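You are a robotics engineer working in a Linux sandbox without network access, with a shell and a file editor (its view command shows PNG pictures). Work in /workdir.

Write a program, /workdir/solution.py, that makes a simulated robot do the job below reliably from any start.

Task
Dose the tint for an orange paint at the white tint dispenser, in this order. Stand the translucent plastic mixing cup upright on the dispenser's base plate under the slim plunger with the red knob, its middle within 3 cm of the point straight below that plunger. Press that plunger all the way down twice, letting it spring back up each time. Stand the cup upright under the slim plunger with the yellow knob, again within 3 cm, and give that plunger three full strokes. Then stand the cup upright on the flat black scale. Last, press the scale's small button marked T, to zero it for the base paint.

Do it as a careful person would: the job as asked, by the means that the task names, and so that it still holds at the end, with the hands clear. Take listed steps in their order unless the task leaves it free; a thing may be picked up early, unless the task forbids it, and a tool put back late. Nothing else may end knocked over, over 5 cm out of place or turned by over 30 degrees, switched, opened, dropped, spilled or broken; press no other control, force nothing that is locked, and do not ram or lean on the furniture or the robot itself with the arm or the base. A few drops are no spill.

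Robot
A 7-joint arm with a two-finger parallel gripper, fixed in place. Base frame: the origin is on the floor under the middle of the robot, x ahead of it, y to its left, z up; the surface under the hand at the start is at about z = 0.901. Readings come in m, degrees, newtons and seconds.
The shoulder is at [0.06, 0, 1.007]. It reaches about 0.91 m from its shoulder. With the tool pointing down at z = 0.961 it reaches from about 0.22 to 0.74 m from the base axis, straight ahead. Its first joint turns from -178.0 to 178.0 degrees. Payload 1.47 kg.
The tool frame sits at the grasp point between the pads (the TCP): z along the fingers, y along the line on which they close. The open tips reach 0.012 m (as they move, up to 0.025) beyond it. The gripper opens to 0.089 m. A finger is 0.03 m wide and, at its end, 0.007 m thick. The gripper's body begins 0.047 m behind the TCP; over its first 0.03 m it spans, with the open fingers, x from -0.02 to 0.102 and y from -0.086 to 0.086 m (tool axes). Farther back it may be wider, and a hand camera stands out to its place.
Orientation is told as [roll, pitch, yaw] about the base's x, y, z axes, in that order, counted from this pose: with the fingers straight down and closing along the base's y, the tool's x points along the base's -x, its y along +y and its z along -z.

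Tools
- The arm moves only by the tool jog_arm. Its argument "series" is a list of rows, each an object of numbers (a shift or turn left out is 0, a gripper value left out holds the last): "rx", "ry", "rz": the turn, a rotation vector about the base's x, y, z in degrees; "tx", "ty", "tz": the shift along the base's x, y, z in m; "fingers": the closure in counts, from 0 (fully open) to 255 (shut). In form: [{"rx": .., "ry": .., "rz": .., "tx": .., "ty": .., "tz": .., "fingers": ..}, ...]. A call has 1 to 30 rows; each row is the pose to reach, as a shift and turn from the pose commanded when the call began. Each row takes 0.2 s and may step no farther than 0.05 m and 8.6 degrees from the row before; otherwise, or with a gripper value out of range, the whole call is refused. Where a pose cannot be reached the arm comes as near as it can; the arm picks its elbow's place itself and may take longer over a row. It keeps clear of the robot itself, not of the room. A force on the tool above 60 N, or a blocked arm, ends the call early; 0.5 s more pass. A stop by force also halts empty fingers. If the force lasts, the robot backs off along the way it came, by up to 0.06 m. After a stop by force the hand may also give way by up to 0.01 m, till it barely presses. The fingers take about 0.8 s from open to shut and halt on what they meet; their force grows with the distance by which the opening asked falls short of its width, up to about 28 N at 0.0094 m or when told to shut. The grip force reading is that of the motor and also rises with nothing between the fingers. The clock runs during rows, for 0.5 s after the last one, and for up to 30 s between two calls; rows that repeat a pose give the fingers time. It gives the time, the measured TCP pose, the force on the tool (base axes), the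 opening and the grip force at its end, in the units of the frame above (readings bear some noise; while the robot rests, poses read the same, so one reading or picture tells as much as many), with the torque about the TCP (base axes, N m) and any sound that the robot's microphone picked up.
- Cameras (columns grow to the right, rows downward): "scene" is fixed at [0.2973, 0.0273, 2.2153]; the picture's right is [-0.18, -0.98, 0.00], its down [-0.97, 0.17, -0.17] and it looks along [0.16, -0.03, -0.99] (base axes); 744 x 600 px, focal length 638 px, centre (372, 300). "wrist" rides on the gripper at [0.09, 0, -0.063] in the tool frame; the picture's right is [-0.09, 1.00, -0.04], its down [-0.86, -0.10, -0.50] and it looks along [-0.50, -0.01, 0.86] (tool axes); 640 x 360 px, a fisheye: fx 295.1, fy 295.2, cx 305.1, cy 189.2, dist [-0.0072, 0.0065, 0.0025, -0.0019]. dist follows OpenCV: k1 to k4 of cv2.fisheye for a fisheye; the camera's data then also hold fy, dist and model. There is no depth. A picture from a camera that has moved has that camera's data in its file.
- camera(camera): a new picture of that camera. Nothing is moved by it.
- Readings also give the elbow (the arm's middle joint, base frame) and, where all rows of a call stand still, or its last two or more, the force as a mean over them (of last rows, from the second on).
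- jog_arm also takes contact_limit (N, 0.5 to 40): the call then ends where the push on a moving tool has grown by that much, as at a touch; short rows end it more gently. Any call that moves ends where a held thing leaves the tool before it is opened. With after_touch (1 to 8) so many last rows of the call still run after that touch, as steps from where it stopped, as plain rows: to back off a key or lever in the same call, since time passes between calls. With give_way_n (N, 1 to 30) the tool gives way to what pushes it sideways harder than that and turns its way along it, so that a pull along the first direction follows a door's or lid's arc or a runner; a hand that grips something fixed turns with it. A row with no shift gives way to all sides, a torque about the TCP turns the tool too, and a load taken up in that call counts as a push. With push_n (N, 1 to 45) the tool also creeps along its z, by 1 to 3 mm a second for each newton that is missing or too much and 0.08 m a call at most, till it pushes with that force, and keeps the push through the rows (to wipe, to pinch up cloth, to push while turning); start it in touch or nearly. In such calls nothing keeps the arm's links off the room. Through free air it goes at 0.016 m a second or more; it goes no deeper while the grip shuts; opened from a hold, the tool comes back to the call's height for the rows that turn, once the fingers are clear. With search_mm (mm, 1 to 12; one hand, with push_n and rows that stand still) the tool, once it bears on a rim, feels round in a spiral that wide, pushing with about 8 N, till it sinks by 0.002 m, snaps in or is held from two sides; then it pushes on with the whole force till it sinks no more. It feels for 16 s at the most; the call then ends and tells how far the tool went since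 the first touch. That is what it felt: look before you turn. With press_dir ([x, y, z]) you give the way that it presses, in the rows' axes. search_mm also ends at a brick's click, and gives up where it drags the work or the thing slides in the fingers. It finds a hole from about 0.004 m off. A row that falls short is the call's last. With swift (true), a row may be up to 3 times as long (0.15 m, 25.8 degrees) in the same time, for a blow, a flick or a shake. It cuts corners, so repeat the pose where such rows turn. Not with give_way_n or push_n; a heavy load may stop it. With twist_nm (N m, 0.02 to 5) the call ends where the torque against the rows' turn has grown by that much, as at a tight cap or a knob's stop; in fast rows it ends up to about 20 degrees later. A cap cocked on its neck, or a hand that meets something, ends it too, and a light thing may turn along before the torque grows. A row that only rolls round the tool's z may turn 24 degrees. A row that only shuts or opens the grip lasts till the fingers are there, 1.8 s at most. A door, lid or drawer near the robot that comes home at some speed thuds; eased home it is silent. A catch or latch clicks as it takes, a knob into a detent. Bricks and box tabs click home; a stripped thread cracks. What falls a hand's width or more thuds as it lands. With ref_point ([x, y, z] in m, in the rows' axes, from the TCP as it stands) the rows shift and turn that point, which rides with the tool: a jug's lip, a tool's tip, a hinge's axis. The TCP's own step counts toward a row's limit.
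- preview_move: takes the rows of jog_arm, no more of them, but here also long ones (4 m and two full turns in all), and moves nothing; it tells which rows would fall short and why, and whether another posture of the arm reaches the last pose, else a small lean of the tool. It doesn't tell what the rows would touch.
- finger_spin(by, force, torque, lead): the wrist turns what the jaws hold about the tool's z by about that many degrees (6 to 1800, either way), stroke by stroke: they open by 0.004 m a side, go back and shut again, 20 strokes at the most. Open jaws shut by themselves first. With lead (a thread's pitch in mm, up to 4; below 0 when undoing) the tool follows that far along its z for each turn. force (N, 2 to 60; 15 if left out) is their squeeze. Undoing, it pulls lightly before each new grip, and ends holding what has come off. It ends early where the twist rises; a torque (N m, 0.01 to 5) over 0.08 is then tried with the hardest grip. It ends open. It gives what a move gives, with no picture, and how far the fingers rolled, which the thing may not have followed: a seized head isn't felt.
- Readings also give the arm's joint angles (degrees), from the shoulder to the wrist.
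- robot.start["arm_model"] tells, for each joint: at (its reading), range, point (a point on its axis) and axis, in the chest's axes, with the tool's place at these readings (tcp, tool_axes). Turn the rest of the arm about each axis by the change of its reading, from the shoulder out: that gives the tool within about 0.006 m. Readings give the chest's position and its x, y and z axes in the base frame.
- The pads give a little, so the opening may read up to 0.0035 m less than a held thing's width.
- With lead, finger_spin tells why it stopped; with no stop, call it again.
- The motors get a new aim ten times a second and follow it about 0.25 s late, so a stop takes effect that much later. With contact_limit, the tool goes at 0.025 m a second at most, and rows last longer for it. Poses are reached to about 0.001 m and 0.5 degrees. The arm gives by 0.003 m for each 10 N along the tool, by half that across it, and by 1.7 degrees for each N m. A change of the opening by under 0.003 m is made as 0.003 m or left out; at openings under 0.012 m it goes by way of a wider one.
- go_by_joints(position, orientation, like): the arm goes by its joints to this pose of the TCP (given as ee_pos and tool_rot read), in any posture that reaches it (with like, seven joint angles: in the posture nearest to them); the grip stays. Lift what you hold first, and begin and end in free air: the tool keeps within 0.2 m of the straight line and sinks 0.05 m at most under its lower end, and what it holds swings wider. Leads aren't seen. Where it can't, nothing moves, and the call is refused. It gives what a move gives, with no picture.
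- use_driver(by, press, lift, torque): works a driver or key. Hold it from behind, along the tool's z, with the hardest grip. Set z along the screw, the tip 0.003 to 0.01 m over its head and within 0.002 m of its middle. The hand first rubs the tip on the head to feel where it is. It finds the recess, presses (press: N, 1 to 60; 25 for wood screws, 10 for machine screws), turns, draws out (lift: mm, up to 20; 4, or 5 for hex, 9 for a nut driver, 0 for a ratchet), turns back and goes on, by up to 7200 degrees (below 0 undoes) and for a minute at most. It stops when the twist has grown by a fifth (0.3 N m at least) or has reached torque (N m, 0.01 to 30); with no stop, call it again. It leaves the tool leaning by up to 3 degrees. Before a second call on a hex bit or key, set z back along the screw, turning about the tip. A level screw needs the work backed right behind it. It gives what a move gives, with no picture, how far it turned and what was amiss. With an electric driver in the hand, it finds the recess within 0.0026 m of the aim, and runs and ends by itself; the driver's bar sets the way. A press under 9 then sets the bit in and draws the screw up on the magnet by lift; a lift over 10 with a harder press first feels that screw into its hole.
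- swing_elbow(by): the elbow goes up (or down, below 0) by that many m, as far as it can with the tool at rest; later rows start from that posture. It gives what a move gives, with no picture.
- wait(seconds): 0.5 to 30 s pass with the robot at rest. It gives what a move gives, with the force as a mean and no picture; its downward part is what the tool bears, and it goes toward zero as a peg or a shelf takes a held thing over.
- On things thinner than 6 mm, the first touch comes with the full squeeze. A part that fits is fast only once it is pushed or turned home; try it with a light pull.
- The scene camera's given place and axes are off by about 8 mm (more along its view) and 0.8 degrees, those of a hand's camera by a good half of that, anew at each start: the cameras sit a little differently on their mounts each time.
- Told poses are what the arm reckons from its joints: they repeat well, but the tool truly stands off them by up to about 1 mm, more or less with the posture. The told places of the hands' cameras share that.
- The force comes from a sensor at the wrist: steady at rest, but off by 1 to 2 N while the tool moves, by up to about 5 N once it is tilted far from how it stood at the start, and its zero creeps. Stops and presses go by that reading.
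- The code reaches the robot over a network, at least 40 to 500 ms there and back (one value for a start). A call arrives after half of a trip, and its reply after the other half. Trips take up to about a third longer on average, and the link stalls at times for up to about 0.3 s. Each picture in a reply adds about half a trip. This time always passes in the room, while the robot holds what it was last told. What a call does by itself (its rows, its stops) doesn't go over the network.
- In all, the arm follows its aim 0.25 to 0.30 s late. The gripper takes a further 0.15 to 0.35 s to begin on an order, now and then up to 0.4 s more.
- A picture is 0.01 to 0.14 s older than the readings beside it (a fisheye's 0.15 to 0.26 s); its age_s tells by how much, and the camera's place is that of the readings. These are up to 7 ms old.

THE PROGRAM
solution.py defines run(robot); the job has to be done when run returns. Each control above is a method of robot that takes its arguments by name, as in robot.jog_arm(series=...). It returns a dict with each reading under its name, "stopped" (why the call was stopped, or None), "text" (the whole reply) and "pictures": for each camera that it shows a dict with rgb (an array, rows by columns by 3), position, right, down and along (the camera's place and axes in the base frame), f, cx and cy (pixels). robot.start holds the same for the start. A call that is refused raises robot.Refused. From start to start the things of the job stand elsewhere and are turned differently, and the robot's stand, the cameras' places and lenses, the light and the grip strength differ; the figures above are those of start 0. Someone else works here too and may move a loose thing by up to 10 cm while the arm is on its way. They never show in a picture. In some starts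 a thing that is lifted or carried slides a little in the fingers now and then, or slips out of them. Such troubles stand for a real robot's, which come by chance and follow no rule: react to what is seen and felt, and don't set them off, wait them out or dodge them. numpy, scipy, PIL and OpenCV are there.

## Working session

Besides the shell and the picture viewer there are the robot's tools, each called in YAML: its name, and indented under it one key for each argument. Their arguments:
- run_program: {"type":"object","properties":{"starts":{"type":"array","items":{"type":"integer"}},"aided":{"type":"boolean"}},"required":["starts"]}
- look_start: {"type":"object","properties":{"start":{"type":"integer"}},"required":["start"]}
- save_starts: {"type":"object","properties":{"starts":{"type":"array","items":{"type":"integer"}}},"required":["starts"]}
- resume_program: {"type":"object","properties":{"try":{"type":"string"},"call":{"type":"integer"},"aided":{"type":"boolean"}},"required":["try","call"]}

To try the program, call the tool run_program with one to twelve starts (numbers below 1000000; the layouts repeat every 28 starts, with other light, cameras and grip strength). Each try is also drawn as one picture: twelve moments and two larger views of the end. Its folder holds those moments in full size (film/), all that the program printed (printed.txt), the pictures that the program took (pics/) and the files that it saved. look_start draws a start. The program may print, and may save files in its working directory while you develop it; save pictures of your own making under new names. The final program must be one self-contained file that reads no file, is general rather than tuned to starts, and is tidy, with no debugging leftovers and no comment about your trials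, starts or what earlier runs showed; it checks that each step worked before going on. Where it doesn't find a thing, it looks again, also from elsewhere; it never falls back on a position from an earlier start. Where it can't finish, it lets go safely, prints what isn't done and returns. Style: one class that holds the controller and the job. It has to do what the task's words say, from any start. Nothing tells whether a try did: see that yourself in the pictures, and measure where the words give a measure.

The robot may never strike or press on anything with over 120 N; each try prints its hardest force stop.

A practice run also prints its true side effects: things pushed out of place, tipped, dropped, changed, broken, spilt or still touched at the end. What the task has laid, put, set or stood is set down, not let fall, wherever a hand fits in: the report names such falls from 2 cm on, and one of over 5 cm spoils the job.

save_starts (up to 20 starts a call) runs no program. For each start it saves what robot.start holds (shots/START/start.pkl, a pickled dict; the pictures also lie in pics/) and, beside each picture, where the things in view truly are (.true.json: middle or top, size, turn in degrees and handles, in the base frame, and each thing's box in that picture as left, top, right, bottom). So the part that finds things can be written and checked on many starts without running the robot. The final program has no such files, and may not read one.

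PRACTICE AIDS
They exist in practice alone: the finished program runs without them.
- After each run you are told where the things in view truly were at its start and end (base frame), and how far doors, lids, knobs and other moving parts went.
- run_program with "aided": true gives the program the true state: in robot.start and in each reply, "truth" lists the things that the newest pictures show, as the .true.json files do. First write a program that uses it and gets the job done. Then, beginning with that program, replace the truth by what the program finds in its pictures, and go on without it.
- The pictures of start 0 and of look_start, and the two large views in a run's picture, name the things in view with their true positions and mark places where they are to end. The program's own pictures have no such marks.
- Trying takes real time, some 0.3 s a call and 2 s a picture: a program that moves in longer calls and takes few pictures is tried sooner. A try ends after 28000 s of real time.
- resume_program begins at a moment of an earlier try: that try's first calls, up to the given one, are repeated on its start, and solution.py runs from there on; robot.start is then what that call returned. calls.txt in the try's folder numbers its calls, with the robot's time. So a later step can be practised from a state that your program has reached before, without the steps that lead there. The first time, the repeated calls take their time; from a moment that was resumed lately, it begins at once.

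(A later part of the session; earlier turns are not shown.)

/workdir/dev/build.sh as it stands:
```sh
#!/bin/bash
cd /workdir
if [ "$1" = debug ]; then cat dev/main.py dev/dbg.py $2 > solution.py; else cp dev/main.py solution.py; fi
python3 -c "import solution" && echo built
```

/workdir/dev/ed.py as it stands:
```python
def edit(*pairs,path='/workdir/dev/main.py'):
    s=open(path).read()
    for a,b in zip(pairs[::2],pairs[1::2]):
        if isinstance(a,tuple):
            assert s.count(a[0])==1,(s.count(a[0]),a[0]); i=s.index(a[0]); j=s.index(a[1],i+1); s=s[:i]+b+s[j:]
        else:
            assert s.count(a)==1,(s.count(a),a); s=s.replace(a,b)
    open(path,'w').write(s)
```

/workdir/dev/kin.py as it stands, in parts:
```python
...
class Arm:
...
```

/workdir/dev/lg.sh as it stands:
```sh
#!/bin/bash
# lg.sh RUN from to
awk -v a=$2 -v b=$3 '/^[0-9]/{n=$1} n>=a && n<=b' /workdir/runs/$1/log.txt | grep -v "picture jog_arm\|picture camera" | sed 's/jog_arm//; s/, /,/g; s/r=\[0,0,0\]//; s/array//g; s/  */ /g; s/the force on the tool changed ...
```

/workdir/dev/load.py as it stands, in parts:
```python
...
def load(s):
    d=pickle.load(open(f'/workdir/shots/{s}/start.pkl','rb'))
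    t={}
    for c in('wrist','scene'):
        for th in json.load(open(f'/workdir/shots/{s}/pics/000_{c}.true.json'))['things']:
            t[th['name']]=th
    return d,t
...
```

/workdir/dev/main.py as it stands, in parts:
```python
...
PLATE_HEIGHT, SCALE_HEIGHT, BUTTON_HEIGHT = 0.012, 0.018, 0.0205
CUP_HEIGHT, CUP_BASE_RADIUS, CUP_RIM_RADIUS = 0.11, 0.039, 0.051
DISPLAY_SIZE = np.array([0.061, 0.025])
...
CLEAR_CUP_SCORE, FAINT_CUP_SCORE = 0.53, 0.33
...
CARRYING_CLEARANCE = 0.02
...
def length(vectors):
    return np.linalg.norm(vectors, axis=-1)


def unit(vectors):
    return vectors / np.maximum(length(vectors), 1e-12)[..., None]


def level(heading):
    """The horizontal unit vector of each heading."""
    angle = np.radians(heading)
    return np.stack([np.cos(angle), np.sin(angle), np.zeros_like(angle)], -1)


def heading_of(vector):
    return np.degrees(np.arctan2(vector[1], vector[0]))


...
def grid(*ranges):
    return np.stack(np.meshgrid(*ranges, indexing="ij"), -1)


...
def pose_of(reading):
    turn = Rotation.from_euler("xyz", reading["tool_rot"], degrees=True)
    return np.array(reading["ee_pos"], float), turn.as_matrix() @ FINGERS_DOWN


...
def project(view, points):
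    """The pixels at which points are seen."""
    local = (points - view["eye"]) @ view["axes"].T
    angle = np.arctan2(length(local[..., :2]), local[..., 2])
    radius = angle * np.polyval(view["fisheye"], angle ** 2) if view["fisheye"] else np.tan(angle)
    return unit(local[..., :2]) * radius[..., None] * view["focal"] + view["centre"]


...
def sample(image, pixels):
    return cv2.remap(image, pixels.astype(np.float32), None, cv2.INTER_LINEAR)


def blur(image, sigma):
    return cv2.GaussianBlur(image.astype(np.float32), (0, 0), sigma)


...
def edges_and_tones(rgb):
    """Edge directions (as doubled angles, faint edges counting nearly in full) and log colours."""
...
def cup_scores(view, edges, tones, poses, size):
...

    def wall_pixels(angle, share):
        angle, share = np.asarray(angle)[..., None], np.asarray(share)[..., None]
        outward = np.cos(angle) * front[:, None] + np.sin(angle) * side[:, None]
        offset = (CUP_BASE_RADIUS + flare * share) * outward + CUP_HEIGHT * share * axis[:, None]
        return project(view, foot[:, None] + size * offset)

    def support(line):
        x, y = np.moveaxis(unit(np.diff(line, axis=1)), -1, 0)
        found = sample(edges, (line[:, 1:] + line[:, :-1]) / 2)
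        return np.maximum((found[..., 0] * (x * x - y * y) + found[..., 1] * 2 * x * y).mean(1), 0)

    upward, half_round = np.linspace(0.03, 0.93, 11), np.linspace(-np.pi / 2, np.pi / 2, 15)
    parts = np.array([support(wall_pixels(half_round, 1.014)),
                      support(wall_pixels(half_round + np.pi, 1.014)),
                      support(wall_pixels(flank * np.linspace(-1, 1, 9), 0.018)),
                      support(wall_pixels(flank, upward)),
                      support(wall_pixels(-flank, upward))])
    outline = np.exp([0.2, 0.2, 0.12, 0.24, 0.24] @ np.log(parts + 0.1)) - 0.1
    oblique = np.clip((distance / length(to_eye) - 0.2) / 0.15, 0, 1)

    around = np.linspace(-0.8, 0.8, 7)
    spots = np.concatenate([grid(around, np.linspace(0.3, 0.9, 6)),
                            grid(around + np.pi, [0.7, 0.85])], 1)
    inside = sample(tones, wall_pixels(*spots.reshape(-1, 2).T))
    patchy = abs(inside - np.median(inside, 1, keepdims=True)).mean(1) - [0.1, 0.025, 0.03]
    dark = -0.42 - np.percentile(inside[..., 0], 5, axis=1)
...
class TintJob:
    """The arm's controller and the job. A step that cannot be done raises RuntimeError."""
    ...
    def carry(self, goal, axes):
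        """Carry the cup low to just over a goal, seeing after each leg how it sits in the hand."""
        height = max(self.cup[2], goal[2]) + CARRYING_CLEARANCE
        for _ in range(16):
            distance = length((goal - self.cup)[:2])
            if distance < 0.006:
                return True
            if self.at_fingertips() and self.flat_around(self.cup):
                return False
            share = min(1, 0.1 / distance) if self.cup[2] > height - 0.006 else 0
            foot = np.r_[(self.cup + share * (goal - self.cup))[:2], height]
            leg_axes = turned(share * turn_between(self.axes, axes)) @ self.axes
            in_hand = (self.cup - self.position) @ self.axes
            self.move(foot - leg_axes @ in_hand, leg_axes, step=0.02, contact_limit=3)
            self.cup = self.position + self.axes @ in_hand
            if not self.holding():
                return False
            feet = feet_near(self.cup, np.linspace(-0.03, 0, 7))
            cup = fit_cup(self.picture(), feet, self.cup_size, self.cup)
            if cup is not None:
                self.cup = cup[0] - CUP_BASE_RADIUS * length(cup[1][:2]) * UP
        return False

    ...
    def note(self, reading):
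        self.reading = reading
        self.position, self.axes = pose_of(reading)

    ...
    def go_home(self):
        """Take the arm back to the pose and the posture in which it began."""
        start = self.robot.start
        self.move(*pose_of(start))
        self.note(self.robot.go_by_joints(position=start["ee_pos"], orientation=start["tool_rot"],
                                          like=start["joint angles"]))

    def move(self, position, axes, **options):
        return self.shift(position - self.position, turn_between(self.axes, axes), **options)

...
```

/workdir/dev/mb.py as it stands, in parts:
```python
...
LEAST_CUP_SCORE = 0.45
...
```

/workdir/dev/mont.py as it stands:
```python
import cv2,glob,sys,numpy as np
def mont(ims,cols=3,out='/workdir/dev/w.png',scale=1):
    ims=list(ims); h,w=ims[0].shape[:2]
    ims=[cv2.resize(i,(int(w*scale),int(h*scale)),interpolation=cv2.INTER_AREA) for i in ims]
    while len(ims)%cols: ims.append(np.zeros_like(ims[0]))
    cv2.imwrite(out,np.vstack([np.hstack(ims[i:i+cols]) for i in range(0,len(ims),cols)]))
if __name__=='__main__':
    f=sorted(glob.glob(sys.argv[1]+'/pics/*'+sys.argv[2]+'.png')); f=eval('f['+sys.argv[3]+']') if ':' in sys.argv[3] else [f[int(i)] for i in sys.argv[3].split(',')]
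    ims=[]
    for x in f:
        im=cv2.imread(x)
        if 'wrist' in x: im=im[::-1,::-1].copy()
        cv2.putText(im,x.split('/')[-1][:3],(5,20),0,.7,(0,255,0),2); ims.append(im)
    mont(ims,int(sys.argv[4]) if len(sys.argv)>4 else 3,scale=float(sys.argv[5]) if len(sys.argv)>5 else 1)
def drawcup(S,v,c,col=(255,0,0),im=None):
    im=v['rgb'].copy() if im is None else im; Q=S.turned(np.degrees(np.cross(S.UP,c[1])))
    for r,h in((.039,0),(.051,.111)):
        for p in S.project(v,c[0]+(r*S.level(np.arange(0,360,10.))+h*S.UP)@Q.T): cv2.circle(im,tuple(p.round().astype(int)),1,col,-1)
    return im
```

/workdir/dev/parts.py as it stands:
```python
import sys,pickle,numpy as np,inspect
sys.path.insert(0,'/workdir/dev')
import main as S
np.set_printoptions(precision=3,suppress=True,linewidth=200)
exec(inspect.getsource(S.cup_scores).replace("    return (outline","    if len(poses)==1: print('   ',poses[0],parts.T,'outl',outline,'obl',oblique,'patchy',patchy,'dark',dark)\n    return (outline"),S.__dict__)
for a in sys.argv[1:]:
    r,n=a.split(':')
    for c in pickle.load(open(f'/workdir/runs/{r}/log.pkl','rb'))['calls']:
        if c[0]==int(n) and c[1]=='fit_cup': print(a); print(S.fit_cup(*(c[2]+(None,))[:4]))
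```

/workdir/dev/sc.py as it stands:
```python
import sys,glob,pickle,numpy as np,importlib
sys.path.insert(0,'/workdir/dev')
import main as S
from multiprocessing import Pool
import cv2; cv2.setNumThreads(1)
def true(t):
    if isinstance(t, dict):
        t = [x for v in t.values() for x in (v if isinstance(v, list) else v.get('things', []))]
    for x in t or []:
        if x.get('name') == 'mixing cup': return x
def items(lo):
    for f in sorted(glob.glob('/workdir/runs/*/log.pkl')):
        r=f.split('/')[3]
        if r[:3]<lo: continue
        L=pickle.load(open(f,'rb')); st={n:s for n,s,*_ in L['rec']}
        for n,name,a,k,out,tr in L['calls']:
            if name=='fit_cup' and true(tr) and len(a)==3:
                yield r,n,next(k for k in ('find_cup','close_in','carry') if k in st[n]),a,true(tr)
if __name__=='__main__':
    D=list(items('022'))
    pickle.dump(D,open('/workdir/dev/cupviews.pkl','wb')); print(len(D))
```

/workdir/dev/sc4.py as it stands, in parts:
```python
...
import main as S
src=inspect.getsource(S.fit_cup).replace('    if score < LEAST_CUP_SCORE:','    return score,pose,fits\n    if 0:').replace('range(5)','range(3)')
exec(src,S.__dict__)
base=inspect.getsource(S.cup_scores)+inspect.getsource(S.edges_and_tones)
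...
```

View /workdir/dev/w.png

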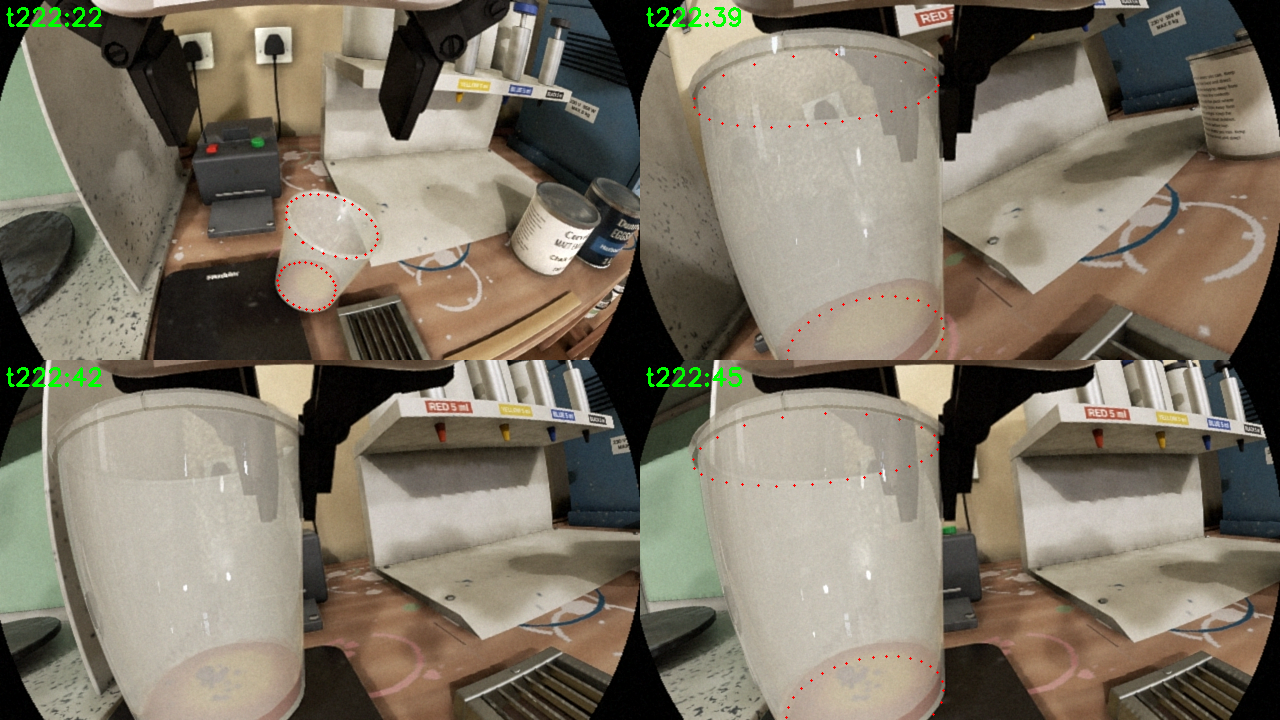

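```bash
cd /workdir; sed -i "s/ and len(a)==3:/ and len(a)>=3:/; s/,a,true(tr)/,a[:3],true(tr)/" dev/sc.py; python3 dev/sc.py; cat > dev/cal.py <<'E'
import sys,pickle,numpy as np,cv2
sys.path.insert(0,'/workdir/dev')
import main as S
np.set_printoptions(precision=0,suppress=True,linewidth=220)
D=pickle.load(open('/workdir/dev/cupviews.pkl','rb'))
RR=np.arange(0.045,0.0571,0.001); HH=np.arange(0.102,0.1171,0.001)
for kind in ('carry','close_in','find_cup'):
    A=[];F=[]
    for r,n,k,(v,feet,size),t in D:
        if k!=kind or t['tilt']>1: continue
        e,_=S.edges_and_tones(v['rgb']); e=1.2*S.blur(e,.8)-.6*S.blur(e,8)
        foot=np.array(t['centre'])-.055*S.UP; h=S.heading_of(v['eye']-foot)
        def sup(P):
            line=S.project(v,P); x,y=np.moveaxis(S.unit(np.diff(line,axis=1)),-1,0); f=S.sample(e,(line[:,1:]+line[:,:-1])/2)
            return (f[...,0]*(x*x-y*y)+f[...,1]*2*x*y).mean(1)
        g=S.grid(HH,RR).reshape(-1,2)
        A.append([sup(foot+g[:,0,None,None]*S.UP+g[:,1,None,None]*S.level(h+o+np.linspace(-90,90,15))).reshape(len(HH),-1) for o in (0,180)])
        d=S.length((v['eye']-foot)[:2]); fl=np.degrees(np.arccos((.039+.012*(v['eye']-foot)[2]/.11)/d)); sh=np.linspace(.03,.93,11)[None,:,None]
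        F.append([sup(foot+.11*sh*S.UP+(.039+.012*sh+(RR-.051)[:,None,None])*S.level(h+s*fl)) for s in (1,-1)])
    A=np.mean(A,0); print(kind,len(F),'R',RR*1000); print('flanks',100*np.mean(F,0))
    for i,hh in enumerate(HH): print('%.0f'%(hh*1000),' '.join('%2d'%x for x in 100*A[0,i]),' | ',' '.join('%2d'%x for x in 100*A[1,i]))
E
python3 dev/cal.py
```

```text
661
carry 246 R [45. 46. 47. 48. 49. 50. 51. 52. 53. 54. 55. 56. 57.]
flanks [[ 11.  12.  11.  18.  33.  52.  63.  53.  19.  -6. -11. -11.  -7.]
 [ 16.  19.  27.  39.  51.  61.  60.  30.  -6. -15. -12.  -9.  -6.]]
102 -4 -4 -2  0  3  4  1 -3 -5 -6 -6 -4 -2  |  -10 -11 -12 -12 -13 -13 -13 -13 -13 -12 -12 -12 -13
103 -5 -6 -4 -1  1  4  2 -2 -2 -2 -1  1  4  |  -10 -11 -12 -12 -13 -13 -13 -13 -13 -13 -13 -13 -14
104 -6 -7 -5 -2  2  3  4  3  5  6  7  7  7  |  -7 -8 -10 -11 -12 -13 -13 -13 -13 -13 -13 -13 -14
105 -5 -6 -5 -3  0  4 12 17 19 15 11  7  3  |  -2 -3 -5 -7 -9 -11 -12 -12 -12 -12 -12 -13 -14
106 -5 -6 -5 -2  3 15 28 30 25 16  7  2  1  |  -3 -4 -4 -3 -4 -6 -7 -8 -9 -9 -10 -12 -14
107 -4 -4  0  7 19 32 36 30 21 10  1  1  5  |  -4 -6 -6 -6 -5 -5 -5 -5 -5 -5 -7 -8 -10
108  1  6 13 23 31 34 32 21 13  9  9 11 13  |   0 -3 -5 -6 -6 -6 -6 -6 -5 -4 -5 -6 -7
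109 13 20 27 32 30 23 16 11 15 21 23 19 13  |  17 11  5  1 -1 -3 -4 -5 -6 -6 -6 -6 -7
110 21 25 27 26 19 12 10 17 27 31 29 17  8  |  38 33 27 21 15 10  5  1 -1 -3 -5 -6 -7
111 22 20 17 14 12 12 19 27 32 33 24 10  1  |  37 40 41 39 36 31 25 19 12  7  3  0 -3
112 14 11 10 11 15 21 28 32 32 25 12  2 -1  |  16 23 29 35 39 41 40 37 32 26 20 14  9
113 10  9 10 16 22 27 29 26 19 10  4  0 -1  |  -1  2  7 13 20 27 33 37 38 37 35 31 26
114 10 12 16 21 25 25 21 13  7  3  0  0  0  |  -8 -7 -5 -2  0  5 11 18 24 28 32 33 33
115 14 17 20 22 20 14  9  5  1  0 -1  0  0  |  -10 -10 -10 -9 -8 -6 -3  0  4  9 14 19 22
116 18 19 17 14  9  7  4  1 -1 -2 -1  1  2  |  -10 -10 -10 -10 -10 -10 -9 -7 -5 -3  0  2  5
117 17 14 10  7  4  1  0 -3 -4 -4 -1  2  2  |  -8 -9 -9 -9 -9 -9 -9 -9 -9 -8 -7 -6 -6
close_in 132 R [45. 46. 47. 48. 49. 50. 51. 52. 53. 54. 55. 56. 57.]
flanks [[ 17.  21.  26.  34.  48.  61.  67.  64.  46.  21.  -1. -13. -18.]
 [ 29.  35.  43.  56.  67.  67.  58.  39.  13.  -7. -16. -19. -18.]]
102 -4 -5 -6 -5 -5 -4 -5 -8 -12 -14 -13 -11 -10  |   4  3  3  3  4  4  4  4  4  4  3  3  3
103  0 -2 -4 -4 -4 -4 -6 -9 -13 -15 -14 -13 -12  |   2  2  2  3  4  5  5  6  7  7  7  6  7
104  7  4  2  0  0 -1 -4 -9 -13 -15 -14 -14 -14  |   2  3  4  6  7  8 10 11 12 12 12 12 13
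105 22 19 15 13 10  7  3 -2 -7 -10 -11 -13 -14  |   6  7  9 11 13 15 17 18 19 20 20 20 20
106 30 29 27 26 25 23 20 15  9  3 -1 -7 -11  |  13 15 18 20 22 23 24 25 26 27 27 27 26
107 36 34 32 31 30 31 31 30 27 23 16  7  0  |  23 26 27 29 30 30 30 29 29 30 31 30 30
108 43 42 41 39 37 36 35 35 35 34 29 20 12  |  30 31 31 31 31 30 30 30 32 34 36 37 37
109 38 39 40 40 39 39 40 41 43 43 40 31 21  |  33 34 34 34 34 35 36 38 41 44 46 47 47
110 37 37 37 36 34 33 32 34 37 40 39 34 28  |  42 43 44 44 45 46 48 50 52 54 56 57 55
111 34 36 39 39 39 38 36 36 35 33 30 24 21  |  53 54 54 56 57 59 60 61 62 63 63 61 58
112 19 23 27 32 35 37 39 40 39 37 31 25 21  |  61 61 62 63 64 65 65 64 62 61 58 54 50
113  7  9 12 15 19 22 25 27 29 29 27 25 23  |  60 60 60 60 59 57 55 52 49 45 41 37 32
114  5  6  6  7  9 11 12 14 15 16 17 18 17  |  50 49 47 45 43 40 36 33 29 26 22 18 15
115  8  8  7  7  7  8  8  9  9 10 11 12 13  |  35 33 32 29 26 23 19 16 13 11  9  6  4
116  9  9  8  8  9  8  8  8  8  8  9 10 11  |  23 21 19 17 14 12  9  7  6  5  4  3  1
117  7  7  8  8  7  7  7  7  7  7  7  8  9  |  16 14 12 10  8  7  6  5  4  4  4  3  2
find_cup 236 R [45. 46. 47. 48. 49. 50. 51. 52. 53. 54. 55. 56. 57.]
flanks [[ 30.  36.  43.  51.  60.  66.  68.  65.  59.  48.  34.  19.   7.]
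 [ 35.  41.  49.  56.  61.  64.  62.  54.  40.  23.   7.  -5. -12.]]
102 46 47 47 46 43 40 36 31 25 19 12  4 -1  |  -20 -20 -20 -20 -17 -14 -10 -5  0  7 15 22 29
103 46 48 50 50 49 47 43 37 31 23 15  7  0  |  -20 -20 -20 -18 -14 -10 -4  1  9 17 25 32 38
104 45 49 51 52 53 52 50 45 38 30 21 11  2  |  -20 -19 -17 -14 -9 -3  3 10 18 27 35 42 47
105 44 48 51 53 54 56 55 53 47 39 28 16  5  |  -19 -17 -14 -9 -2  4 12 20 29 37 44 51 56
106 41 46 50 53 55 56 58 58 55 48 36 23 10  |  -16 -13 -8 -1  6 14 22 31 39 47 54 60 62
107 36 43 49 53 55 56 58 61 61 56 46 31 16  |  -11 -6  0  7 16 24 33 41 49 57 63 66 66
108 29 38 46 53 56 56 57 60 63 62 54 40 24  |  -4  1  8 17 26 35 44 52 59 65 69 70 68
109 21 31 41 50 56 58 58 59 62 64 59 47 32  |   3 10 18 28 37 46 54 61 67 71 72 70 65
110 14 22 33 44 53 58 59 59 61 62 60 52 39  |  13 21 30 39 48 55 63 68 72 74 71 66 58
111  7 15 25 37 48 55 59 59 60 61 59 53 43  |  24 33 41 49 57 63 69 73 74 72 66 58 48
112  3  9 17 28 40 51 56 59 60 59 57 52 44  |  36 44 51 58 64 69 72 73 71 65 57 47 37
113  1  4 11 20 31 43 52 56 58 57 55 50 43  |  46 53 58 63 68 71 71 69 63 55 45 35 26
114  1  2  6 14 23 34 45 51 54 54 52 48 42  |  54 58 62 66 68 68 65 60 52 43 33 24 16
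115  1  2  4 10 17 26 36 44 49 50 48 45 40  |  58 61 64 65 65 62 56 49 40 30 21 14  8
116  2  2  4  7 13 20 27 35 41 44 44 41 38  |  59 61 62 61 57 52 44 36 27 19 12  6  2
117  3  3  4  7 11 16 21 27 32 36 37 37 34  |  58 58 56 53 47 40 32 24 16 10  5  1  0
```

```bash
cd /workdir; cp dev/main.py dev/mb.py; python3 - <<'E'
import sys; sys.path.insert(0,'dev')
from ed import edit
edit("CUP_HEIGHT, CUP_BASE_RADIUS, CUP_RIM_RADIUS = 0.11, 0.039, 0.051","CUP_HEIGHT, CUP_BASE_RADIUS, CUP_RIM_RADIUS, CUP_LIP = 0.11, 0.0387, 0.0507, 0.002",
"    def wall_pixels(angle, share):","    def wall_pixels(angle, share, lip=0):",
'''        offset = (CUP_BASE_RADIUS + flare * share) * outward + CUP_HEIGHT * share * axis[:, None]
''','''        radius = CUP_BASE_RADIUS + flare * share + lip
        offset = radius * outward + CUP_HEIGHT * share * axis[:, None]
''',
"wall_pixels(half_round, 1.014)","wall_pixels(half_round, 1.014, CUP_LIP)",
"wall_pixels(half_round + np.pi, 1.014)","wall_pixels(half_round + np.pi, 1.014, CUP_LIP)",
"np.linspace(-0.03, 0, 7)","np.linspace(-0.03, 0.01, 9)",
"height = max(self.cup[2], goal[2]) + CARRYING_CLEARANCE","height = np.clip(self.cup[2], goal[2], self.origin[2] + SCALE_HEIGHT) + CARRYING_CLEARANCE")
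for f in ('sc2','sc4'):
    s=open(f'dev/{f}.py').read()
    s=s.replace("replace('    if score < LEAST_CUP_SCORE:','    return score,pose,fits\\n    if 0:')","replace('    axis = unit','    return score,pose,fits\\n    axis = unit').replace('expected):','expected=None):')")
    open(f'dev/{f}.py','w').write(s)
E
OMP_NUM_THREADS=1 python3 dev/sc2.py main > /tmp/o; head -12 /tmp/o; tail -3 /tmp/o; OMP_NUM_THREADS=1 python3 dev/sc2.py mb > /tmp/o;  tail -3 /tmp/o; OMP_NUM_THREADS=1 python3 dev/sc4.py "[()]"
```

```text
027_start210 81 find_cup 0.24 [ -85.  -239.5   -3.6] false 0.24 dist 0.32
030_start222 39 carry 0.29 [ 2.2  0.8 -2.7] false 0.15 dist 0.12
027_start210 65 find_cup 0.31 [-151.6 -201.2   -3. ] false 0.31 dist 0.41
024_start204 43 carry 0.31 [ 7.5 -5.2 -0.2] false 0.00 dist 0.12
029_start214 40 carry 0.31 [ 0.6 -1.3  2.1] false 0.00 dist 0.10
029_start214 43 carry 0.33 [ 2.8 -1.9 -2.3] false 0.00 dist 0.11
030_start222 42 carry 0.34 [ 1.9  1.  -4.4] false 0.00 dist 0.12
027_start210 61 find_cup 0.36 [-70.7  14.8  -3.6] false 0.36 dist 0.51
029_start214 205 carry 0.38 [-0.5 -1.1  1.6] false 0.00 dist 0.10
029_start214 199 carry 0.39 [ 4.5 -3.4  2.3] false 0.00 dist 0.10
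029_start214 37 carry 0.39 [-1.6  0.1  0.9] false 0.00 dist 0.11
029_start214 196 carry 0.40 [-1.5 -0.3  2. ] false 0.00 dist 0.10
carry 291 291 score pct [43.7 51.6 57.5 62.9] mean [ 0.3 -0.7  0.7] std [1.4 1.  1. ] max [9.7 5.3 4.4] false max [29.  29.1 29.7 30.1 30.5] t 0.50
close_in 133 133 score pct [51.5 59.5 65.2 71.8] mean [ 1.4 -0.7 -0.2] std [2.9 1.1 1.3] max [13.1  4.7  4.6] false max [ 0.   0.   0.   0.  31.8] t 0.47
find_cup 237 234 score pct [59.4 70.2 76.6 79.8] mean [ 0.5 -0.4 -1.1] std [3.  1.4 2.6] max [ 9.2  6.6 21.5] false max [45.1 45.9 47.1 47.6 48. ] t 0.69
carry 291 291 score pct [43.4 53.4 59.6 63.6] mean [ 0.3 -0.5  0.5] std [1.4 0.9 1.2] max [6.5 3.6 8.3] false max [30.3 30.4 31.  31.2 33.8] t 0.46
close_in 133 133 score pct [52.5 59.  65.3 72.1] mean [ 2.1 -0.7  0.2] std [3.3 1.1 1.5] max [12.4  5.1  4.5] false max [ 0.   0.   0.   0.  20.9] t 0.43
find_cup 237 234 score pct [58.3 69.4 75.  78.6] mean [ 0.4 -0.5  0.1] std [3.  1.5 2.8] max [ 9.7  7.1 22.2] false max [45.7 46.5 47.6 48.1 50.7] t 0.64
() 
  true low [51.7 52.6 58.  58.6 59.3 60.3 61.7 63.4 68.4 72.5] false hi [48.6 47.7 47.3 45.1 43.8 39.4 33.2] mean [ 0.4 -0.4 -1. ] std [2.8 1.4 1.5] max [8.7 6.6 3.6]
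```

```bash
cd /workdir; python3 dev/parts.py 029_start214:40 029_start214:205 | cut -c1-170; python3 dev/pv.py 029_start214:40,205 2 1; grep find_cup /tmp/o | head -8
```

```text
029_start214:40
    [0.44  0.336 0.995 0.014 0.005] [[0.16  0.694 0.169 0.569 0.187]] outl [0.319] obl [1.] patchy [[-0.02  -0.018 -0.015]] dark [-0.163]
    [ 0.44   0.336  0.995  0.008 -0.002] [[0.063 0.694 0.172 0.578 0.25 ]] outl [0.302] obl [1.] patchy [[-0.021 -0.018 -0.015]] dark [-0.161]
    [0.441 0.338 0.982 0.034 0.011] [[0.284 0.165 0.082 0.592 0.503]] outl [0.318] obl [1.] patchy [[-0.034 -0.019 -0.006]] dark [-0.169]
    [0.44  0.336 0.995 0.01  0.001] [[0.109 0.701 0.166 0.574 0.225]] outl [0.314] obl [1.] patchy [[-0.022 -0.018 -0.015]] dark [-0.158]
    [0.444 0.339 0.975 0.017 0.013] [[0.156 0.    0.    0.543 0.018]] outl [0.096] obl [1.] patchy [[-0.049 -0.018 -0.005]] dark [-0.214]
None
029_start214:205
    [0.162 0.443 1.001 0.008 0.014] [[0.066 0.519 0.177 0.891 0.491]] outl [0.378] obl [1.] patchy [[-0.024 -0.015 -0.016]] dark [-0.1]
    [0.162 0.446 0.984 0.007 0.023] [[0.212 0.118 0.    0.837 0.531]] outl [0.291] obl [1.] patchy [[-0.028 -0.009 -0.005]] dark [-0.154]
    [ 0.163  0.445  0.996 -0.041 -0.049] [[0.324 0.195 0.174 0.77  0.438]] outl [0.371] obl [1.] patchy [[-0.029 -0.011 -0.015]] dark [-0.148]
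    [0.162 0.443 1.001 0.009 0.01 ] [[0.099 0.544 0.171 0.824 0.441]] outl [0.38] obl [1.] patchy [[-0.027 -0.016 -0.016]] dark [-0.1]
    [0.173 0.459 0.981 0.009 0.018] [[0.065 0.059 0.1   0.819 0.014]] outl [0.132] obl [1.] patchy [[-0.041 -0.011 -0.015]] dark [-0.176]
(array([0.162, 0.443, 0.946]), array([0., 0., 1.]))
027_start210 81 find_cup 0.24 [ -85.7 -239.7   -3.5] false 0.24 dist 0.32
027_start210 65 find_cup 0.29 [-149.7 -202.5   -0.9] false 0.29 dist 0.41
027_start210 61 find_cup 0.35 [-70.6  15.   -3.5] false 0.35 dist 0.51
find_cup 237 234 score pct [58.3 69.4 75.  78.6] mean [ 0.4 -0.5  0.1] std [3.  1.5 2.8] max [ 9.7  7.1 22.2] false max [45.7 46.5 47.6 48.1 50.7] t 0.64
```

View /workdir/dev/w.png

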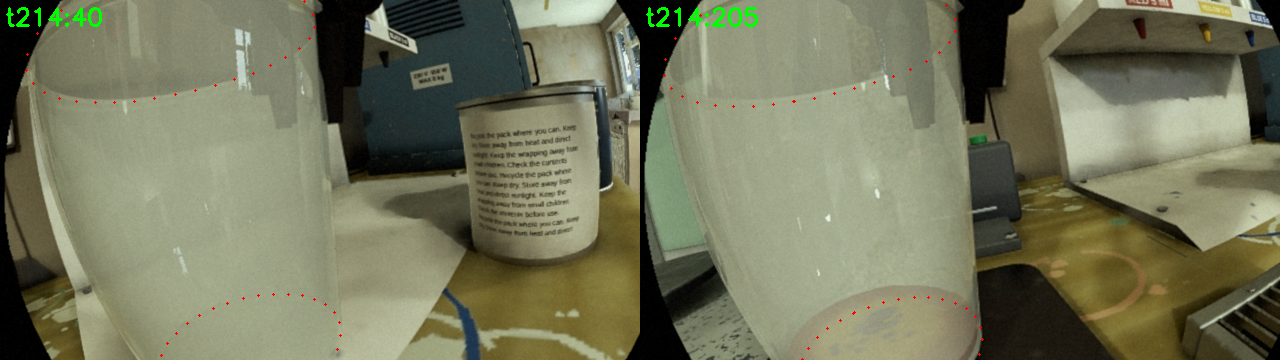

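```bash
cd /workdir; cp dev/main.py dev/mb.py; cp dev/main.py dev/mc.py; python3 - <<'E'
import sys; sys.path.insert(0,'dev')
from ed import edit
edit('''        return np.maximum((found[..., 0] * (x * x - y * y) + found[..., 1] * 2 * x * y).mean(1), 0)
''','''        agreement = found[..., 0] * (x * x - y * y) + found[..., 1] * 2 * x * y
        in_picture = found.any(-1)
        return np.maximum(np.where(in_picture, agreement, 0.28).mean(1), 0)
''',path='dev/mb.py')
edit("""support(wall_pixels(half_round, 1.014, CUP_LIP)),
                      support(wall_pixels(half_round + np.pi, 1.014, CUP_LIP)),""","support(wall_pixels(np.linspace(0, 2 * np.pi, 29), 1.014, CUP_LIP)),","[0.2, 0.2, 0.12, 0.24, 0.24]","[0.42,0.1,0.24,0.24]",path='dev/mc.py')
s=open('dev/sc4.py').read().replace("import main as S","S=importlib.import_module(sys.argv[2])"); open('dev/sc4.py','w').write(s)
E
for m in mb mc; do OMP_NUM_THREADS=1 python3 dev/sc2.py $m carry,close_in > /tmp/o; head -6 /tmp/o; tail -2 /tmp/o; OMP_NUM_THREADS=1 python3 dev/sc4.py "[()]" $m; done
```

```text
030_start222 42 carry 0.30 [ 0.7  0.8 -5.2] false 0.24 dist 0.12
024_start204 43 carry 0.35 [-7.3 -0.9 10.5] false 0.00 dist 0.12
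030_start222 45 carry 0.35 [-0.1 -0.2 -4.3] false 0.27 dist 0.12
030_start222 39 carry 0.40 [ 0.3  0.1 -0.2] false 0.22 dist 0.12
029_start214 199 carry 0.42 [-0.4 -1.   1.4] false 0.00 dist 0.10
029_start219 165 close_in 0.45 [-1.5  0.6  1.6] false 0.00 dist 0.19
carry 291 291 score pct [51.7 58.2 61.9 65.6] mean [-0.  -0.6  0.8] std [1.3 0.8 1.2] max [ 7.3  3.9 10.5] false max [31.9 32.8 34.2 35.1 44.9] t 0.58
close_in 133 133 score pct [57.  63.4 68.  72.2] mean [ 1.2 -0.7 -0.2] std [2.7 1.1 1.4] max [12.7  4.6  4.6] false max [ 0.  0.  0.  0. 17.] t 0.54
() 
  true low [51.7 52.6 58.  58.6 59.3 60.3 61.7 63.4 68.4 72.5] false hi [48.6 47.7 47.2 44.8 41.8 35.3 33.5] mean [ 0.4 -0.4 -1. ] std [2.8 1.4 1.5] max [8.7 6.6 3.6]
024_start204 43 carry 0.29 [5.  4.4 4.6] false 0.00 dist 0.12
030_start222 39 carry 0.32 [ 2.2  1.  -3. ] false 0.16 dist 0.12
030_start222 42 carry 0.36 [ 1.1  0.7 -5.6] false 0.00 dist 0.12
029_start214 43 carry 0.37 [-0.6 -0.9  3. ] false 0.00 dist 0.11
029_start214 199 carry 0.40 [ 4.3 -3.3  2.3] false 0.00 dist 0.10
029_start218 172 carry 0.40 [0.  0.  0.7] false 0.00 dist 0.11
carry 291 291 score pct [45.6 53.7 58.4 63.6] mean [ 0.2 -0.6  0.8] std [1.4 1.  1. ] max [9.8 5.3 5.6] false max [25.8 27.2 27.8 30.7 31. ] t 0.47
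close_in 133 133 score pct [54.6 60.5 66.2 71.6] mean [ 1.3 -0.7 -0.2] std [2.8 1.1 1.3] max [12.9  4.6  4.6] false max [ 0.   0.   0.   0.  29.5] t 0.44
() 
  true low [52.1 52.9 57.7 58.8 59.7 60.2 61.  62.6 68.4 72.8] false hi [49.1 48.1 47.8 46.7 43.5 38.6 33.7] mean [ 0.3 -0.5 -1. ] std [2.8 1.4 1.5] max [8.9 6.6 3.6]
```

```bash
cd /workdir; cp dev/mb.py dev/main.py; python3 - <<'E'
import sys; sys.path.insert(0,'dev')
from ed import edit
edit("CLEAR_CUP_SCORE, FAINT_CUP_SCORE = 0.53, 0.33","CLEAR_CUP_SCORE, FAINT_CUP_SCORE, UNSEEN_EDGE_SCORE = 0.53, 0.4, 0.28","agreement, 0.28)","agreement, UNSEEN_EDGE_SCORE)")
E
python3 dev/parts.py 029_start216:30 024_start208:30 | cut -c1-170; dev/lg.sh 029_start216 20 45 200 | grep -v preview | sed 's/J=\[[^]]*\]//'
```

```text
029_start216:30
    [ 0.254  0.366  0.954 -0.014 -0.017] [[0.471 0.593 0.419 0.68  0.462]] outl [0.53] obl [1.] patchy [[-0.043 -0.02  -0.011]] dark [-0.211]
    [ 0.256  0.367  0.954 -0.005 -0.009] [[0.2   0.602 0.422 0.516 0.453]] outl [0.423] obl [1.] patchy [[-0.045 -0.02  -0.017]] dark [-0.211]
    [ 0.257  0.367  0.954 -0.004  0.   ] [[0.139 0.588 0.424 0.526 0.393]] outl [0.386] obl [1.] patchy [[-0.045 -0.02  -0.018]] dark [-0.226]
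    [ 0.262  0.371  0.954  0.02  -0.015] [[0.    0.597 0.292 0.572 0.423]] outl [0.308] obl [1.] patchy [[-0.048 -0.021 -0.02 ]] dark [-0.246]
    [0.262 0.373 0.954 0.039 0.021] [[0.    0.601 0.345 0.571 0.436]] outl [0.317] obl [1.] patchy [[-0.053 -0.021 -0.02 ]] dark [-0.255]
None
024_start208:30
    [ 0.425 -0.112  0.967  0.032 -0.035] [[0.084 0.295 0.28  0.299 0.139]] outl [0.2] obl [1.] patchy [[ 0.01  -0.012  0.016]] dark [0.003]
    [ 0.401 -0.181  0.964  0.021 -0.052] [[0.623 0.766 0.679 0.717 0.777]] outl [0.716] obl [1.] patchy [[-0.064 -0.022 -0.019]] dark [-0.187]
    [ 0.51  -0.163  0.965 -0.15   0.241] [[0.234 0.36  0.399 0.081 0.228]] outl [0.221] obl [1.] patchy [[-0.011 -0.015 -0.01 ]] dark [-0.123]
    [ 0.403 -0.266  0.962  0.041 -0.056] [[0.712 0.714 0.    0.16  0.   ]] outl [0.191] obl [1.] patchy [[-0.073 -0.022 -0.02 ]] dark [-0.262]
    [ 0.441 -0.118  0.966  0.012 -0.041] [[0.19  0.226 0.28  0.225 0.   ]] outl [0.144] obl [1.] patchy [[ 0.024 -0.009  0.013]] dark [0.07]
(array([ 0.401, -0.181,  0.909]), array([0., 0., 1.]))
 fit_cup -> (([0.29 ,0.3163,0.9015]),([0.,0.,1.])) mid [0.29 0.3163 0.9565] TRUE [0.292,0.318,0.956] tilt 0
23 dose/find_cup/look_at n=1 d=[-1,0,0] 0 -> p=[0.216,0.289,1.1141] F=[-0.1,0.2,-0.3] gap=0.0888  
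 fit_cup -> (([0.2917,0.3168,0.8989]),([0.,0.,1.])) mid [0.2917 0.3168 0.9539] TRUE [0.292,0.318,0.956] tilt 0
28 dose/move_cup/close_in n=6 d=[20,-28,-62] r=[12,-26,-13] 130 -> p=[0.2359,0.2603,1.0519] F=[-0.5,0.3,-0.9] gap=0.044  
 fit_cup -> None TRUE [0.252,0.365,0.956] tilt 0
31 dose/move_cup/close_in n=1 d=[0,0,0] -> p=[0.2352,0.2611,1.0518] F=[0.0,0.2,-0.4] gap=0.044  
33 dose/find_cup/look_at n=6 d=[-17,28,60] r=[-11,26,13] 0 -> p=[0.2182,0.2893,1.1119] F=[0.2,0.2,-0.6] gap=0.0888  
 fit_cup -> (([0.2518,0.3649,0.8989]),([0.,0.,1.])) mid [0.2518 0.3649 0.9539] TRUE [0.252,0.365,0.956] tilt 0
38 dose/move_cup/close_in n=6 d=[-23,20,-59] r=[11,-26,-14] 130 -> p=[0.1957,0.3095,1.0522] F=[0.2,0.1,-0.1] gap=0.0433  
 fit_cup -> (([0.2537,0.365 ,0.898 ]),([0.,0.,1.])) mid [0.2537 0.365 0.953 ] TRUE [0.252,0.365,0.956] tilt 0
41 dose/move_cup/close_in n=1 d=[2,0,-1] -> p=[0.1972,0.309,1.0513] F=[0.1,0.1,-0.3] gap=0.0433  
42 dose/move_cup/take_hold {'contact_limit': 4} n=3 d=[61,12,-51] -> p=[0.2572,0.321,1.0002] F=[0.1,0.0,-0.4] gap=0.0433  
43 dose/move_cup/take_hold n=8 d=[0,0,0] 245 -> p=[0.2571,0.3211,1.0005] F=[-0.1,0.0,-0.1] gap=0.0111  
44 dose/move_cup/take_hold n=1 d=[0,0,0] 255 -> p=[0.2571,0.3211,1.0005] F=[-0.1,0.1,-0.1] gap=0.0111  
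45 dose/move_cup/carry {'contact_limit': 3} n=2 d=[0,0,33] -> p=[0.2577,0.3213,1.0333] F=[0.0,0.1,-0.7] gap=0.0092  
```

```bash
cd /workdir; cat > dev/sw.py <<'E'
import pickle,glob,sys,numpy as np
for p in sys.argv[1:]:
  for f in sorted(glob.glob('/workdir/runs/'+p+'*/log.pkl')):
    R=[r for r in pickle.load(open(f,'rb'))['rec'] if 'joint angles' in r[4]]
    for i,r in enumerate(R[:-1]):
        if r[1][0]=='pump' and 'pump' not in R[i+1][1]:
            print(f.split('/')[3],' '.join(str([round(j) for j in np.array(x[4]['joint angles'])[[0,1,2,6]]]).replace(' ','') for x in R[i-2:i+2]),'elbow',r[4]['elbow'])
E
python3 dev/sw.py 024 027 029
```

```text
024_start201 [-7,32,105,-116] [-7,33,105,-116] [-35,38,142,-110] [-30,54,130,-93] elbow [0.202, -0.0581, 1.2619]
024_start201 [-21,33,105,-120] [-21,33,105,-120] [-52,41,142,-117] [-28,32,140,-109] elbow [0.186, -0.1081, 1.2541]
024_start202 [2,32,98,-118] [2,32,98,-118] [-32,37,139,-111] [-27,51,126,-95] elbow [0.1999, -0.0471, 1.2651]
024_start202 [-11,32,99,-123] [-11,32,99,-123] [-48,40,139,-119] [-25,32,139,-108] elbow [0.191, -0.0929, 1.257]
024_start203 [46,36,82,-123] [46,36,82,-123] [15,24,110,-111] [13,43,108,-99] elbow [0.1459, 0.0739, 1.282]
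024_start203 [18,29,89,-118] [18,29,89,-118] [-18,28,133,-110] [60,30,78,-127] elbow [0.1741, 0.0039, 1.282]
024_start204 [119,32,-102,-153] [119,32,-102,-153] [115,-31,-34,-112] [121,-36,-50,-103] elbow [0.1361, -0.092, 1.28]
024_start204 [107,31,-101,-160] [107,31,-101,-160] [97,-32,-35,-120] [115,-25,-26,-119] elbow [0.104, -0.116, 1.2771]
024_start205 [0,33,98,-117] [0,33,98,-117] [-34,38,137,-111] [-30,51,125,-95] elbow [0.2031, -0.0521, 1.2627]
024_start205 [-13,34,98,-123] [-13,34,98,-123] [-50,40,137,-118] [-28,32,138,-109] elbow [0.191, -0.0989, 1.255]
024_start206 [147,-31,-83,-118] [147,-31,-83,-118] [117,-33,-44,-109] [121,-48,-56,-95] elbow [0.1501, -0.0968, 1.2738]
024_start206 [132,-35,-73,-116] [132,-35,-73,-116] [105,-40,-39,-110] [142,-30,-60,-110] elbow [0.133, -0.1439, 1.2568]
024_start207 [107,30,-106,-152] [107,30,-106,-152] [156,35,-142,-145] [157,31,-137,-145] elbow [-0.049, 0.083, 1.271]
024_start207 [98,32,-111,-154] [98,32,-111,-154] [126,46,-142,-163] [126,46,-142,-163] elbow [-0.0228, 0.167, 1.2391]
024_start208 [117,-35,-80,-118] [117,-35,-80,-118] [93,-34,-48,-109] [95,-52,-57,-93] elbow [0.106, -0.131, 1.2701]
024_start208 [95,-32,-74,-116] [95,-32,-74,-116] [69,-37,-39,-109] [119,-21,-78,-119] elbow [0.0401, -0.1451, 1.266]
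027_start202 [7,34,99,-121] [9,18,71,-124] [1,-30,38,-147] [6,-26,41,-144] elbow [-0.0531, 0.031, 1.2809]
027_start202 [-10,34,99,-128] [27,9,21,-140] [23,-21,13,-148] [44,-26,27,-145] elbow [0.003, -0.0112, 1.299]
027_start204 [117,30,-100,-153] [120,16,-87,-140] [166,37,-142,-153] [164,36,-132,-153] elbow [-0.073, 0.0661, 1.265]
027_start204 [151,-33,-76,-125] [149,-11,-103,-133] [155,33,-145,-167] [175,31,-172,-175] elbow [-0.0379, 0.079, 1.2771]
027_start207 [145,-30,-72,-117] [138,-13,-90,-122] [102,-31,-32,-110] [108,-40,-47,-98] elbow [0.1111, -0.1031, 1.282]
027_start207 [131,-32,-69,-116] [101,-3,-78,-127] [85,-35,-30,-112] [106,-22,-32,-120] elbow [0.076, -0.131, 1.274]
027_start209 [154,-30,-64,-114] [130,-13,-62,-120] [117,-37,-26,-110] [121,-45,-42,-99] elbow [0.1432, -0.114, 1.2692]
027_start209 [142,-36,-61,-120] [118,-16,-63,-126] [100,-41,-29,-120] [118,-31,-20,-117] elbow [0.112, -0.151, 1.2579]
027_start210 [-70,-30,62,-152] [-47,-15,56,-138] [-20,-38,29,-142] [-13,-34,30,-139] elbow [-0.0671, 0.073, 1.2662]
027_start210 [-78,-29,60,-152] [-48,-13,47,-135] [-16,-36,17,-138] [7,-28,32,-146] elbow [-0.061, 0.0499, 1.274]
027_start211 [-26,-22,73,-146] [-12,-9,72,-135] [15,-38,35,-148] [21,-33,38,-144] elbow [-0.088, -0.0081, 1.2652]
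027_start211 [-36,-21,71,-146] [-18,-9,66,-135] [4,-38,31,-151] [35,-29,42,-152] elbow [-0.0871, 0.017, 1.2651]
027_start212 [158,-30,-69,-116] [144,-14,-76,-120] [120,-36,-30,-110] [125,-44,-45,-97] elbow [0.15, -0.1039, 1.2709]
027_start212 [140,-29,-69,-122] [122,-11,-75,-130] [99,-38,-31,-120] [116,-29,-21,-116] elbow [0.111, -0.14, 1.2651]
027_start213 [163,-30,-67,-116] [145,-13,-73,-122] [124,-35,-28,-111] [129,-44,-43,-98] elbow [0.1549, -0.095, 1.273]
027_start213 [143,-27,-68,-122] [113,-7,-65,-131] [100,-37,-28,-120] [117,-26,-20,-120] elbow [0.1079, -0.134, 1.2689]
029_start214 [-2,33,102,-120] [-3,17,80,-123] [-54,32,144,-115] [-48,40,131,-102] elbow [0.1559, -0.081, 1.2769]
029_start214 [-20,29,96,-130] [-12,11,62,-138] [-15,-28,33,-167] [15,-38,38,-158] elbow [-0.0289, 0.053, 1.286]
029_start215 [143,-29,-81,-118] [148,-11,-111,-124] [149,32,-140,-144] [154,26,-138,-140] elbow [-0.0249, 0.0911, 1.2772]
029_start215 [129,-32,-76,-117] [124,-17,-92,-120] [82,-34,-34,-112] [106,-20,-40,-120] elbow [0.0719, -0.131, 1.2741]
029_start216 [12,32,101,-118] [14,14,73,-123] [14,-32,40,-145] [19,-26,43,-142] elbow [-0.0651, 0.0031, 1.2771]
029_start216 [0,30,99,-119] [2,14,73,-124] [2,-32,37,-149] [34,-26,44,-151] elbow [-0.061, 0.028, 1.2773]
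029_start217 [107,-36,-79,-119] [114,-15,-120,-124] [107,26,-139,-139] [112,19,-137,-136] elbow [0.065, 0.1, 1.2869]
029_start217 [91,-33,-81,-118] [126,-7,-154,-128] [115,24,-155,-135] [134,12,-136,-140] elbow [0.048, 0.078, 1.294]
029_start218 [85,-28,-70,-115] [66,-11,-74,-122] [48,-34,-30,-109] [53,-41,-46,-98] elbow [-0.004, -0.109, 1.2759]
029_start218 [76,-34,-66,-115] [54,-11,-74,-121] [31,-37,-29,-111] [55,-26,-30,-117] elbow [-0.0461, -0.0929, 1.2692]
029_start219 [157,-35,-80,-120] [158,-21,-104,-122] [103,-26,-40,-112] [110,-33,-56,-103] elbow [0.114, -0.082, 1.288]
029_start219 [79,35,-100,-156] [73,13,-68,-137] [81,-28,-34,-114] [102,-11,-38,-126] elbow [0.074, -0.1049, 1.2851]
029_start220 [89,-30,-68,-116] [71,-11,-75,-122] [53,-32,-30,-109] [58,-39,-46,-98] elbow [0.0098, -0.1099, 1.2791]
029_start220 [78,-35,-63,-114] [53,-13,-67,-120] [37,-37,-27,-110] [60,-19,-35,-121] elbow [-0.0358, -0.1018, 1.2691]
029_start221 [106,-32,-84,-119] [112,-16,-115,-124] [105,27,-137,-140] [109,20,-136,-138] elbow [0.069, 0.1059, 1.2848]
029_start221 [89,-31,-80,-118] [90,-14,-106,-122] [91,33,-142,-147] [107,18,-118,-148] elbow [0.091, 0.125, 1.275]
029_start222 [97,-33,-76,-118] [103,-8,-117,-125] [105,32,-144,-144] [110,26,-141,-140] elbow [0.0601, 0.1209, 1.2789]
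029_start222 [83,-30,-79,-120] [83,-12,-104,-126] [85,34,-144,-154] [110,35,-134,-157] elbow [0.101, 0.1251, 1.274]
029_start223 [99,31,-105,-154] [106,16,-95,-140] [96,-29,-32,-110] [102,-35,-49,-101] elbow [0.0981, -0.1019, 1.284]
029_start223 [125,-32,-69,-116] [78,-2,-60,-127] [74,-33,-27,-112] [93,-15,-29,-125] elbow [0.0491, -0.1208, 1.2791]
```

```bash
cd /workdir; sed -n 1,25p dev/kin.py; python3 - <<'E'
import pickle,numpy as np
from scipy.spatial.transform import Rotation as R
s=pickle.load(open('/workdir/shots/0/start.pkl','rb')); m=s['arm_model']
J=m['joints'] if 'joints' in m else None
def fk(q):
    p=np.array(m['tcp'],float)
    for j,a in list(zip(J,q))[::-1]:
        o=np.array(j['point']); p=o+R.from_rotvec(np.array(j['axis'])*(a-j['at']),degrees=True).apply(p-o)
    return p+[0,0,1.007]
a=np.array([175,31,-172,100,4,106,-175]);b=np.array([60,-38,-26,100,-17,114,-148])
for t in np.linspace(0,1,7): print(fk(a+(b-a)*t).round(3))
E
```

```text
import numpy as np
from scipy.spatial.transform import Rotation as Rot
from base import ori, DOWN
class Arm:
    def __init__(s,st):
        m=st['arm_model']; s.q0=np.array(m['at']); s.lim=np.array(m['range']); c=np.array(st['chest position'])
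        s.P=np.array(m['point'])+c; s.A=np.array(m['axis']); s.A/=np.linalg.norm(s.A,axis=1,keepdims=True); s.t=np.array(m['tcp'])+c; s.R=np.array(m['tool_axes']).T
    def fk(s,q):
        R=np.eye(3); t=np.zeros(3); P=[];A=[]
        Rs=Rot.from_rotvec(s.A*np.radians(q-s.q0)[:,None]).as_matrix()
        for i in range(7):
            P.append(R@s.P[i]+t); A.append(R@s.A[i])
            t=t+R@(s.P[i]-Rs[i]@s.P[i]); R=R@Rs[i]
        return R@s.t+t,R@s.R,np.array(P),np.array(A)
    def jac(s,q):
        p,R,P,A=s.fk(q); return p,R,np.vstack([np.cross(A,p-P).T,A.T])
    def ik(s,q,p1,R1,it=60):
        q=np.array(q,float)
        for _ in range(it):
            p,R,J=s.jac(q); e=np.r_[p1-p,Rot.from_matrix(R1@R.T).as_rotvec()]
            if np.linalg.norm(e)<1e-4: return q
            d=J.T@np.linalg.solve(J@J.T+1e-5*np.eye(6),e); d*=min(1,.15/abs(d).max()); q+=np.degrees(d)
        return None
    def swivel(s,q):
        p,R,P,A=s.fk(q); w=P[4]-P[0]; w/=np.linalg.norm(w); e=P[3]-P[0]Traceback (most recent call last):
  File "<stdin>", line 11, in <module>
  File "<stdin>", line 7, in fk
TypeError: 'NoneType' object is not iterable
```

```bash
cd /workdir/dev; python3 - <<'E'
import pickle,numpy as np
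from kin import Arm
s=pickle.load(open('/workdir/shots/0/start.pkl','rb')); A=Arm(s)
a=np.array([175,31,-172,100,4,106,-175]);b=np.array([60,-38,-26,100,-17,114,-148])
for t in np.linspace(0,1,7): p,R,_,_=A.fk(a+(b-a)*t); print(p.round(3),R[:,2].round(2))
E
python3 - <<'E'
import json,glob,numpy as np
d=[]
for i in range(28):
    for f in glob.glob(f'/workdir/shots/{i}/pics/*scene*.true.json'):
        t=json.load(open(f)); t=t if isinstance(t,list) else t.get('things')
        d.append(min(np.hypot(*x['centre'][:2]) for x in t if 'plunger' in x['name']))
print(np.round(sorted(d),2))
E
```

```text
[0.343 0.044 1.238] [ 0.08 -0.   -1.  ]
[0.381 0.068 1.16 ] [-0.16 -0.19 -0.97]
[0.398 0.075 1.092] [-0.36 -0.24 -0.9 ]
[0.399 0.079 1.061] [-0.46 -0.21 -0.86]
[0.392 0.078 1.08 ] [-0.44 -0.13 -0.89]
[0.374 0.062 1.143] [-0.29 -0.04 -0.96]
[0.325 0.035 1.227] [-0.  0. -1.]
[0.59 0.6  0.6  0.6  0.6  0.61 0.61 0.62 0.62 0.63 0.63 0.63 0.63 0.63
 0.64 0.64 0.64 0.64 0.64 0.65 0.65 0.65 0.65 0.65 0.66 0.66 0.67 0.69]
```

```bash
cd /workdir; python3 - <<'E'
import sys; sys.path.insert(0,'dev')
from ed import edit
edit(("    def go_home(","    def move("),'''    def go_home(self):
        """Take the arm back to the pose in which it began and, if there is a way, to that posture."""
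        start = self.robot.start
        self.move(*pose_of(start))
        with contextlib.suppress(self.robot.Refused):
            self.note(self.robot.go_by_joints(
                position=start["ee_pos"], orientation=start["tool_rot"], like=start["joint angles"]))

''',"import itertools\n","import contextlib\nimport itertools\n")
E
cat > dev/inj2.py <<'E'

_pp = TintJob.plan_pinch; _cnt = {'p': 0, 'b': 0}
def _pp2(self, *a):
    _cnt['p'] += 1
    return None if _cnt['p'] == 1 else _pp(self, *a)
TintJob.plan_pinch = _pp2
_ba = black_around
def black_around(*a):
    _cnt['b'] += 1
    return _cnt['b'] > 1 and _ba(*a)
E
dev/build.sh debug dev/inj2.py
```

```text
built
```

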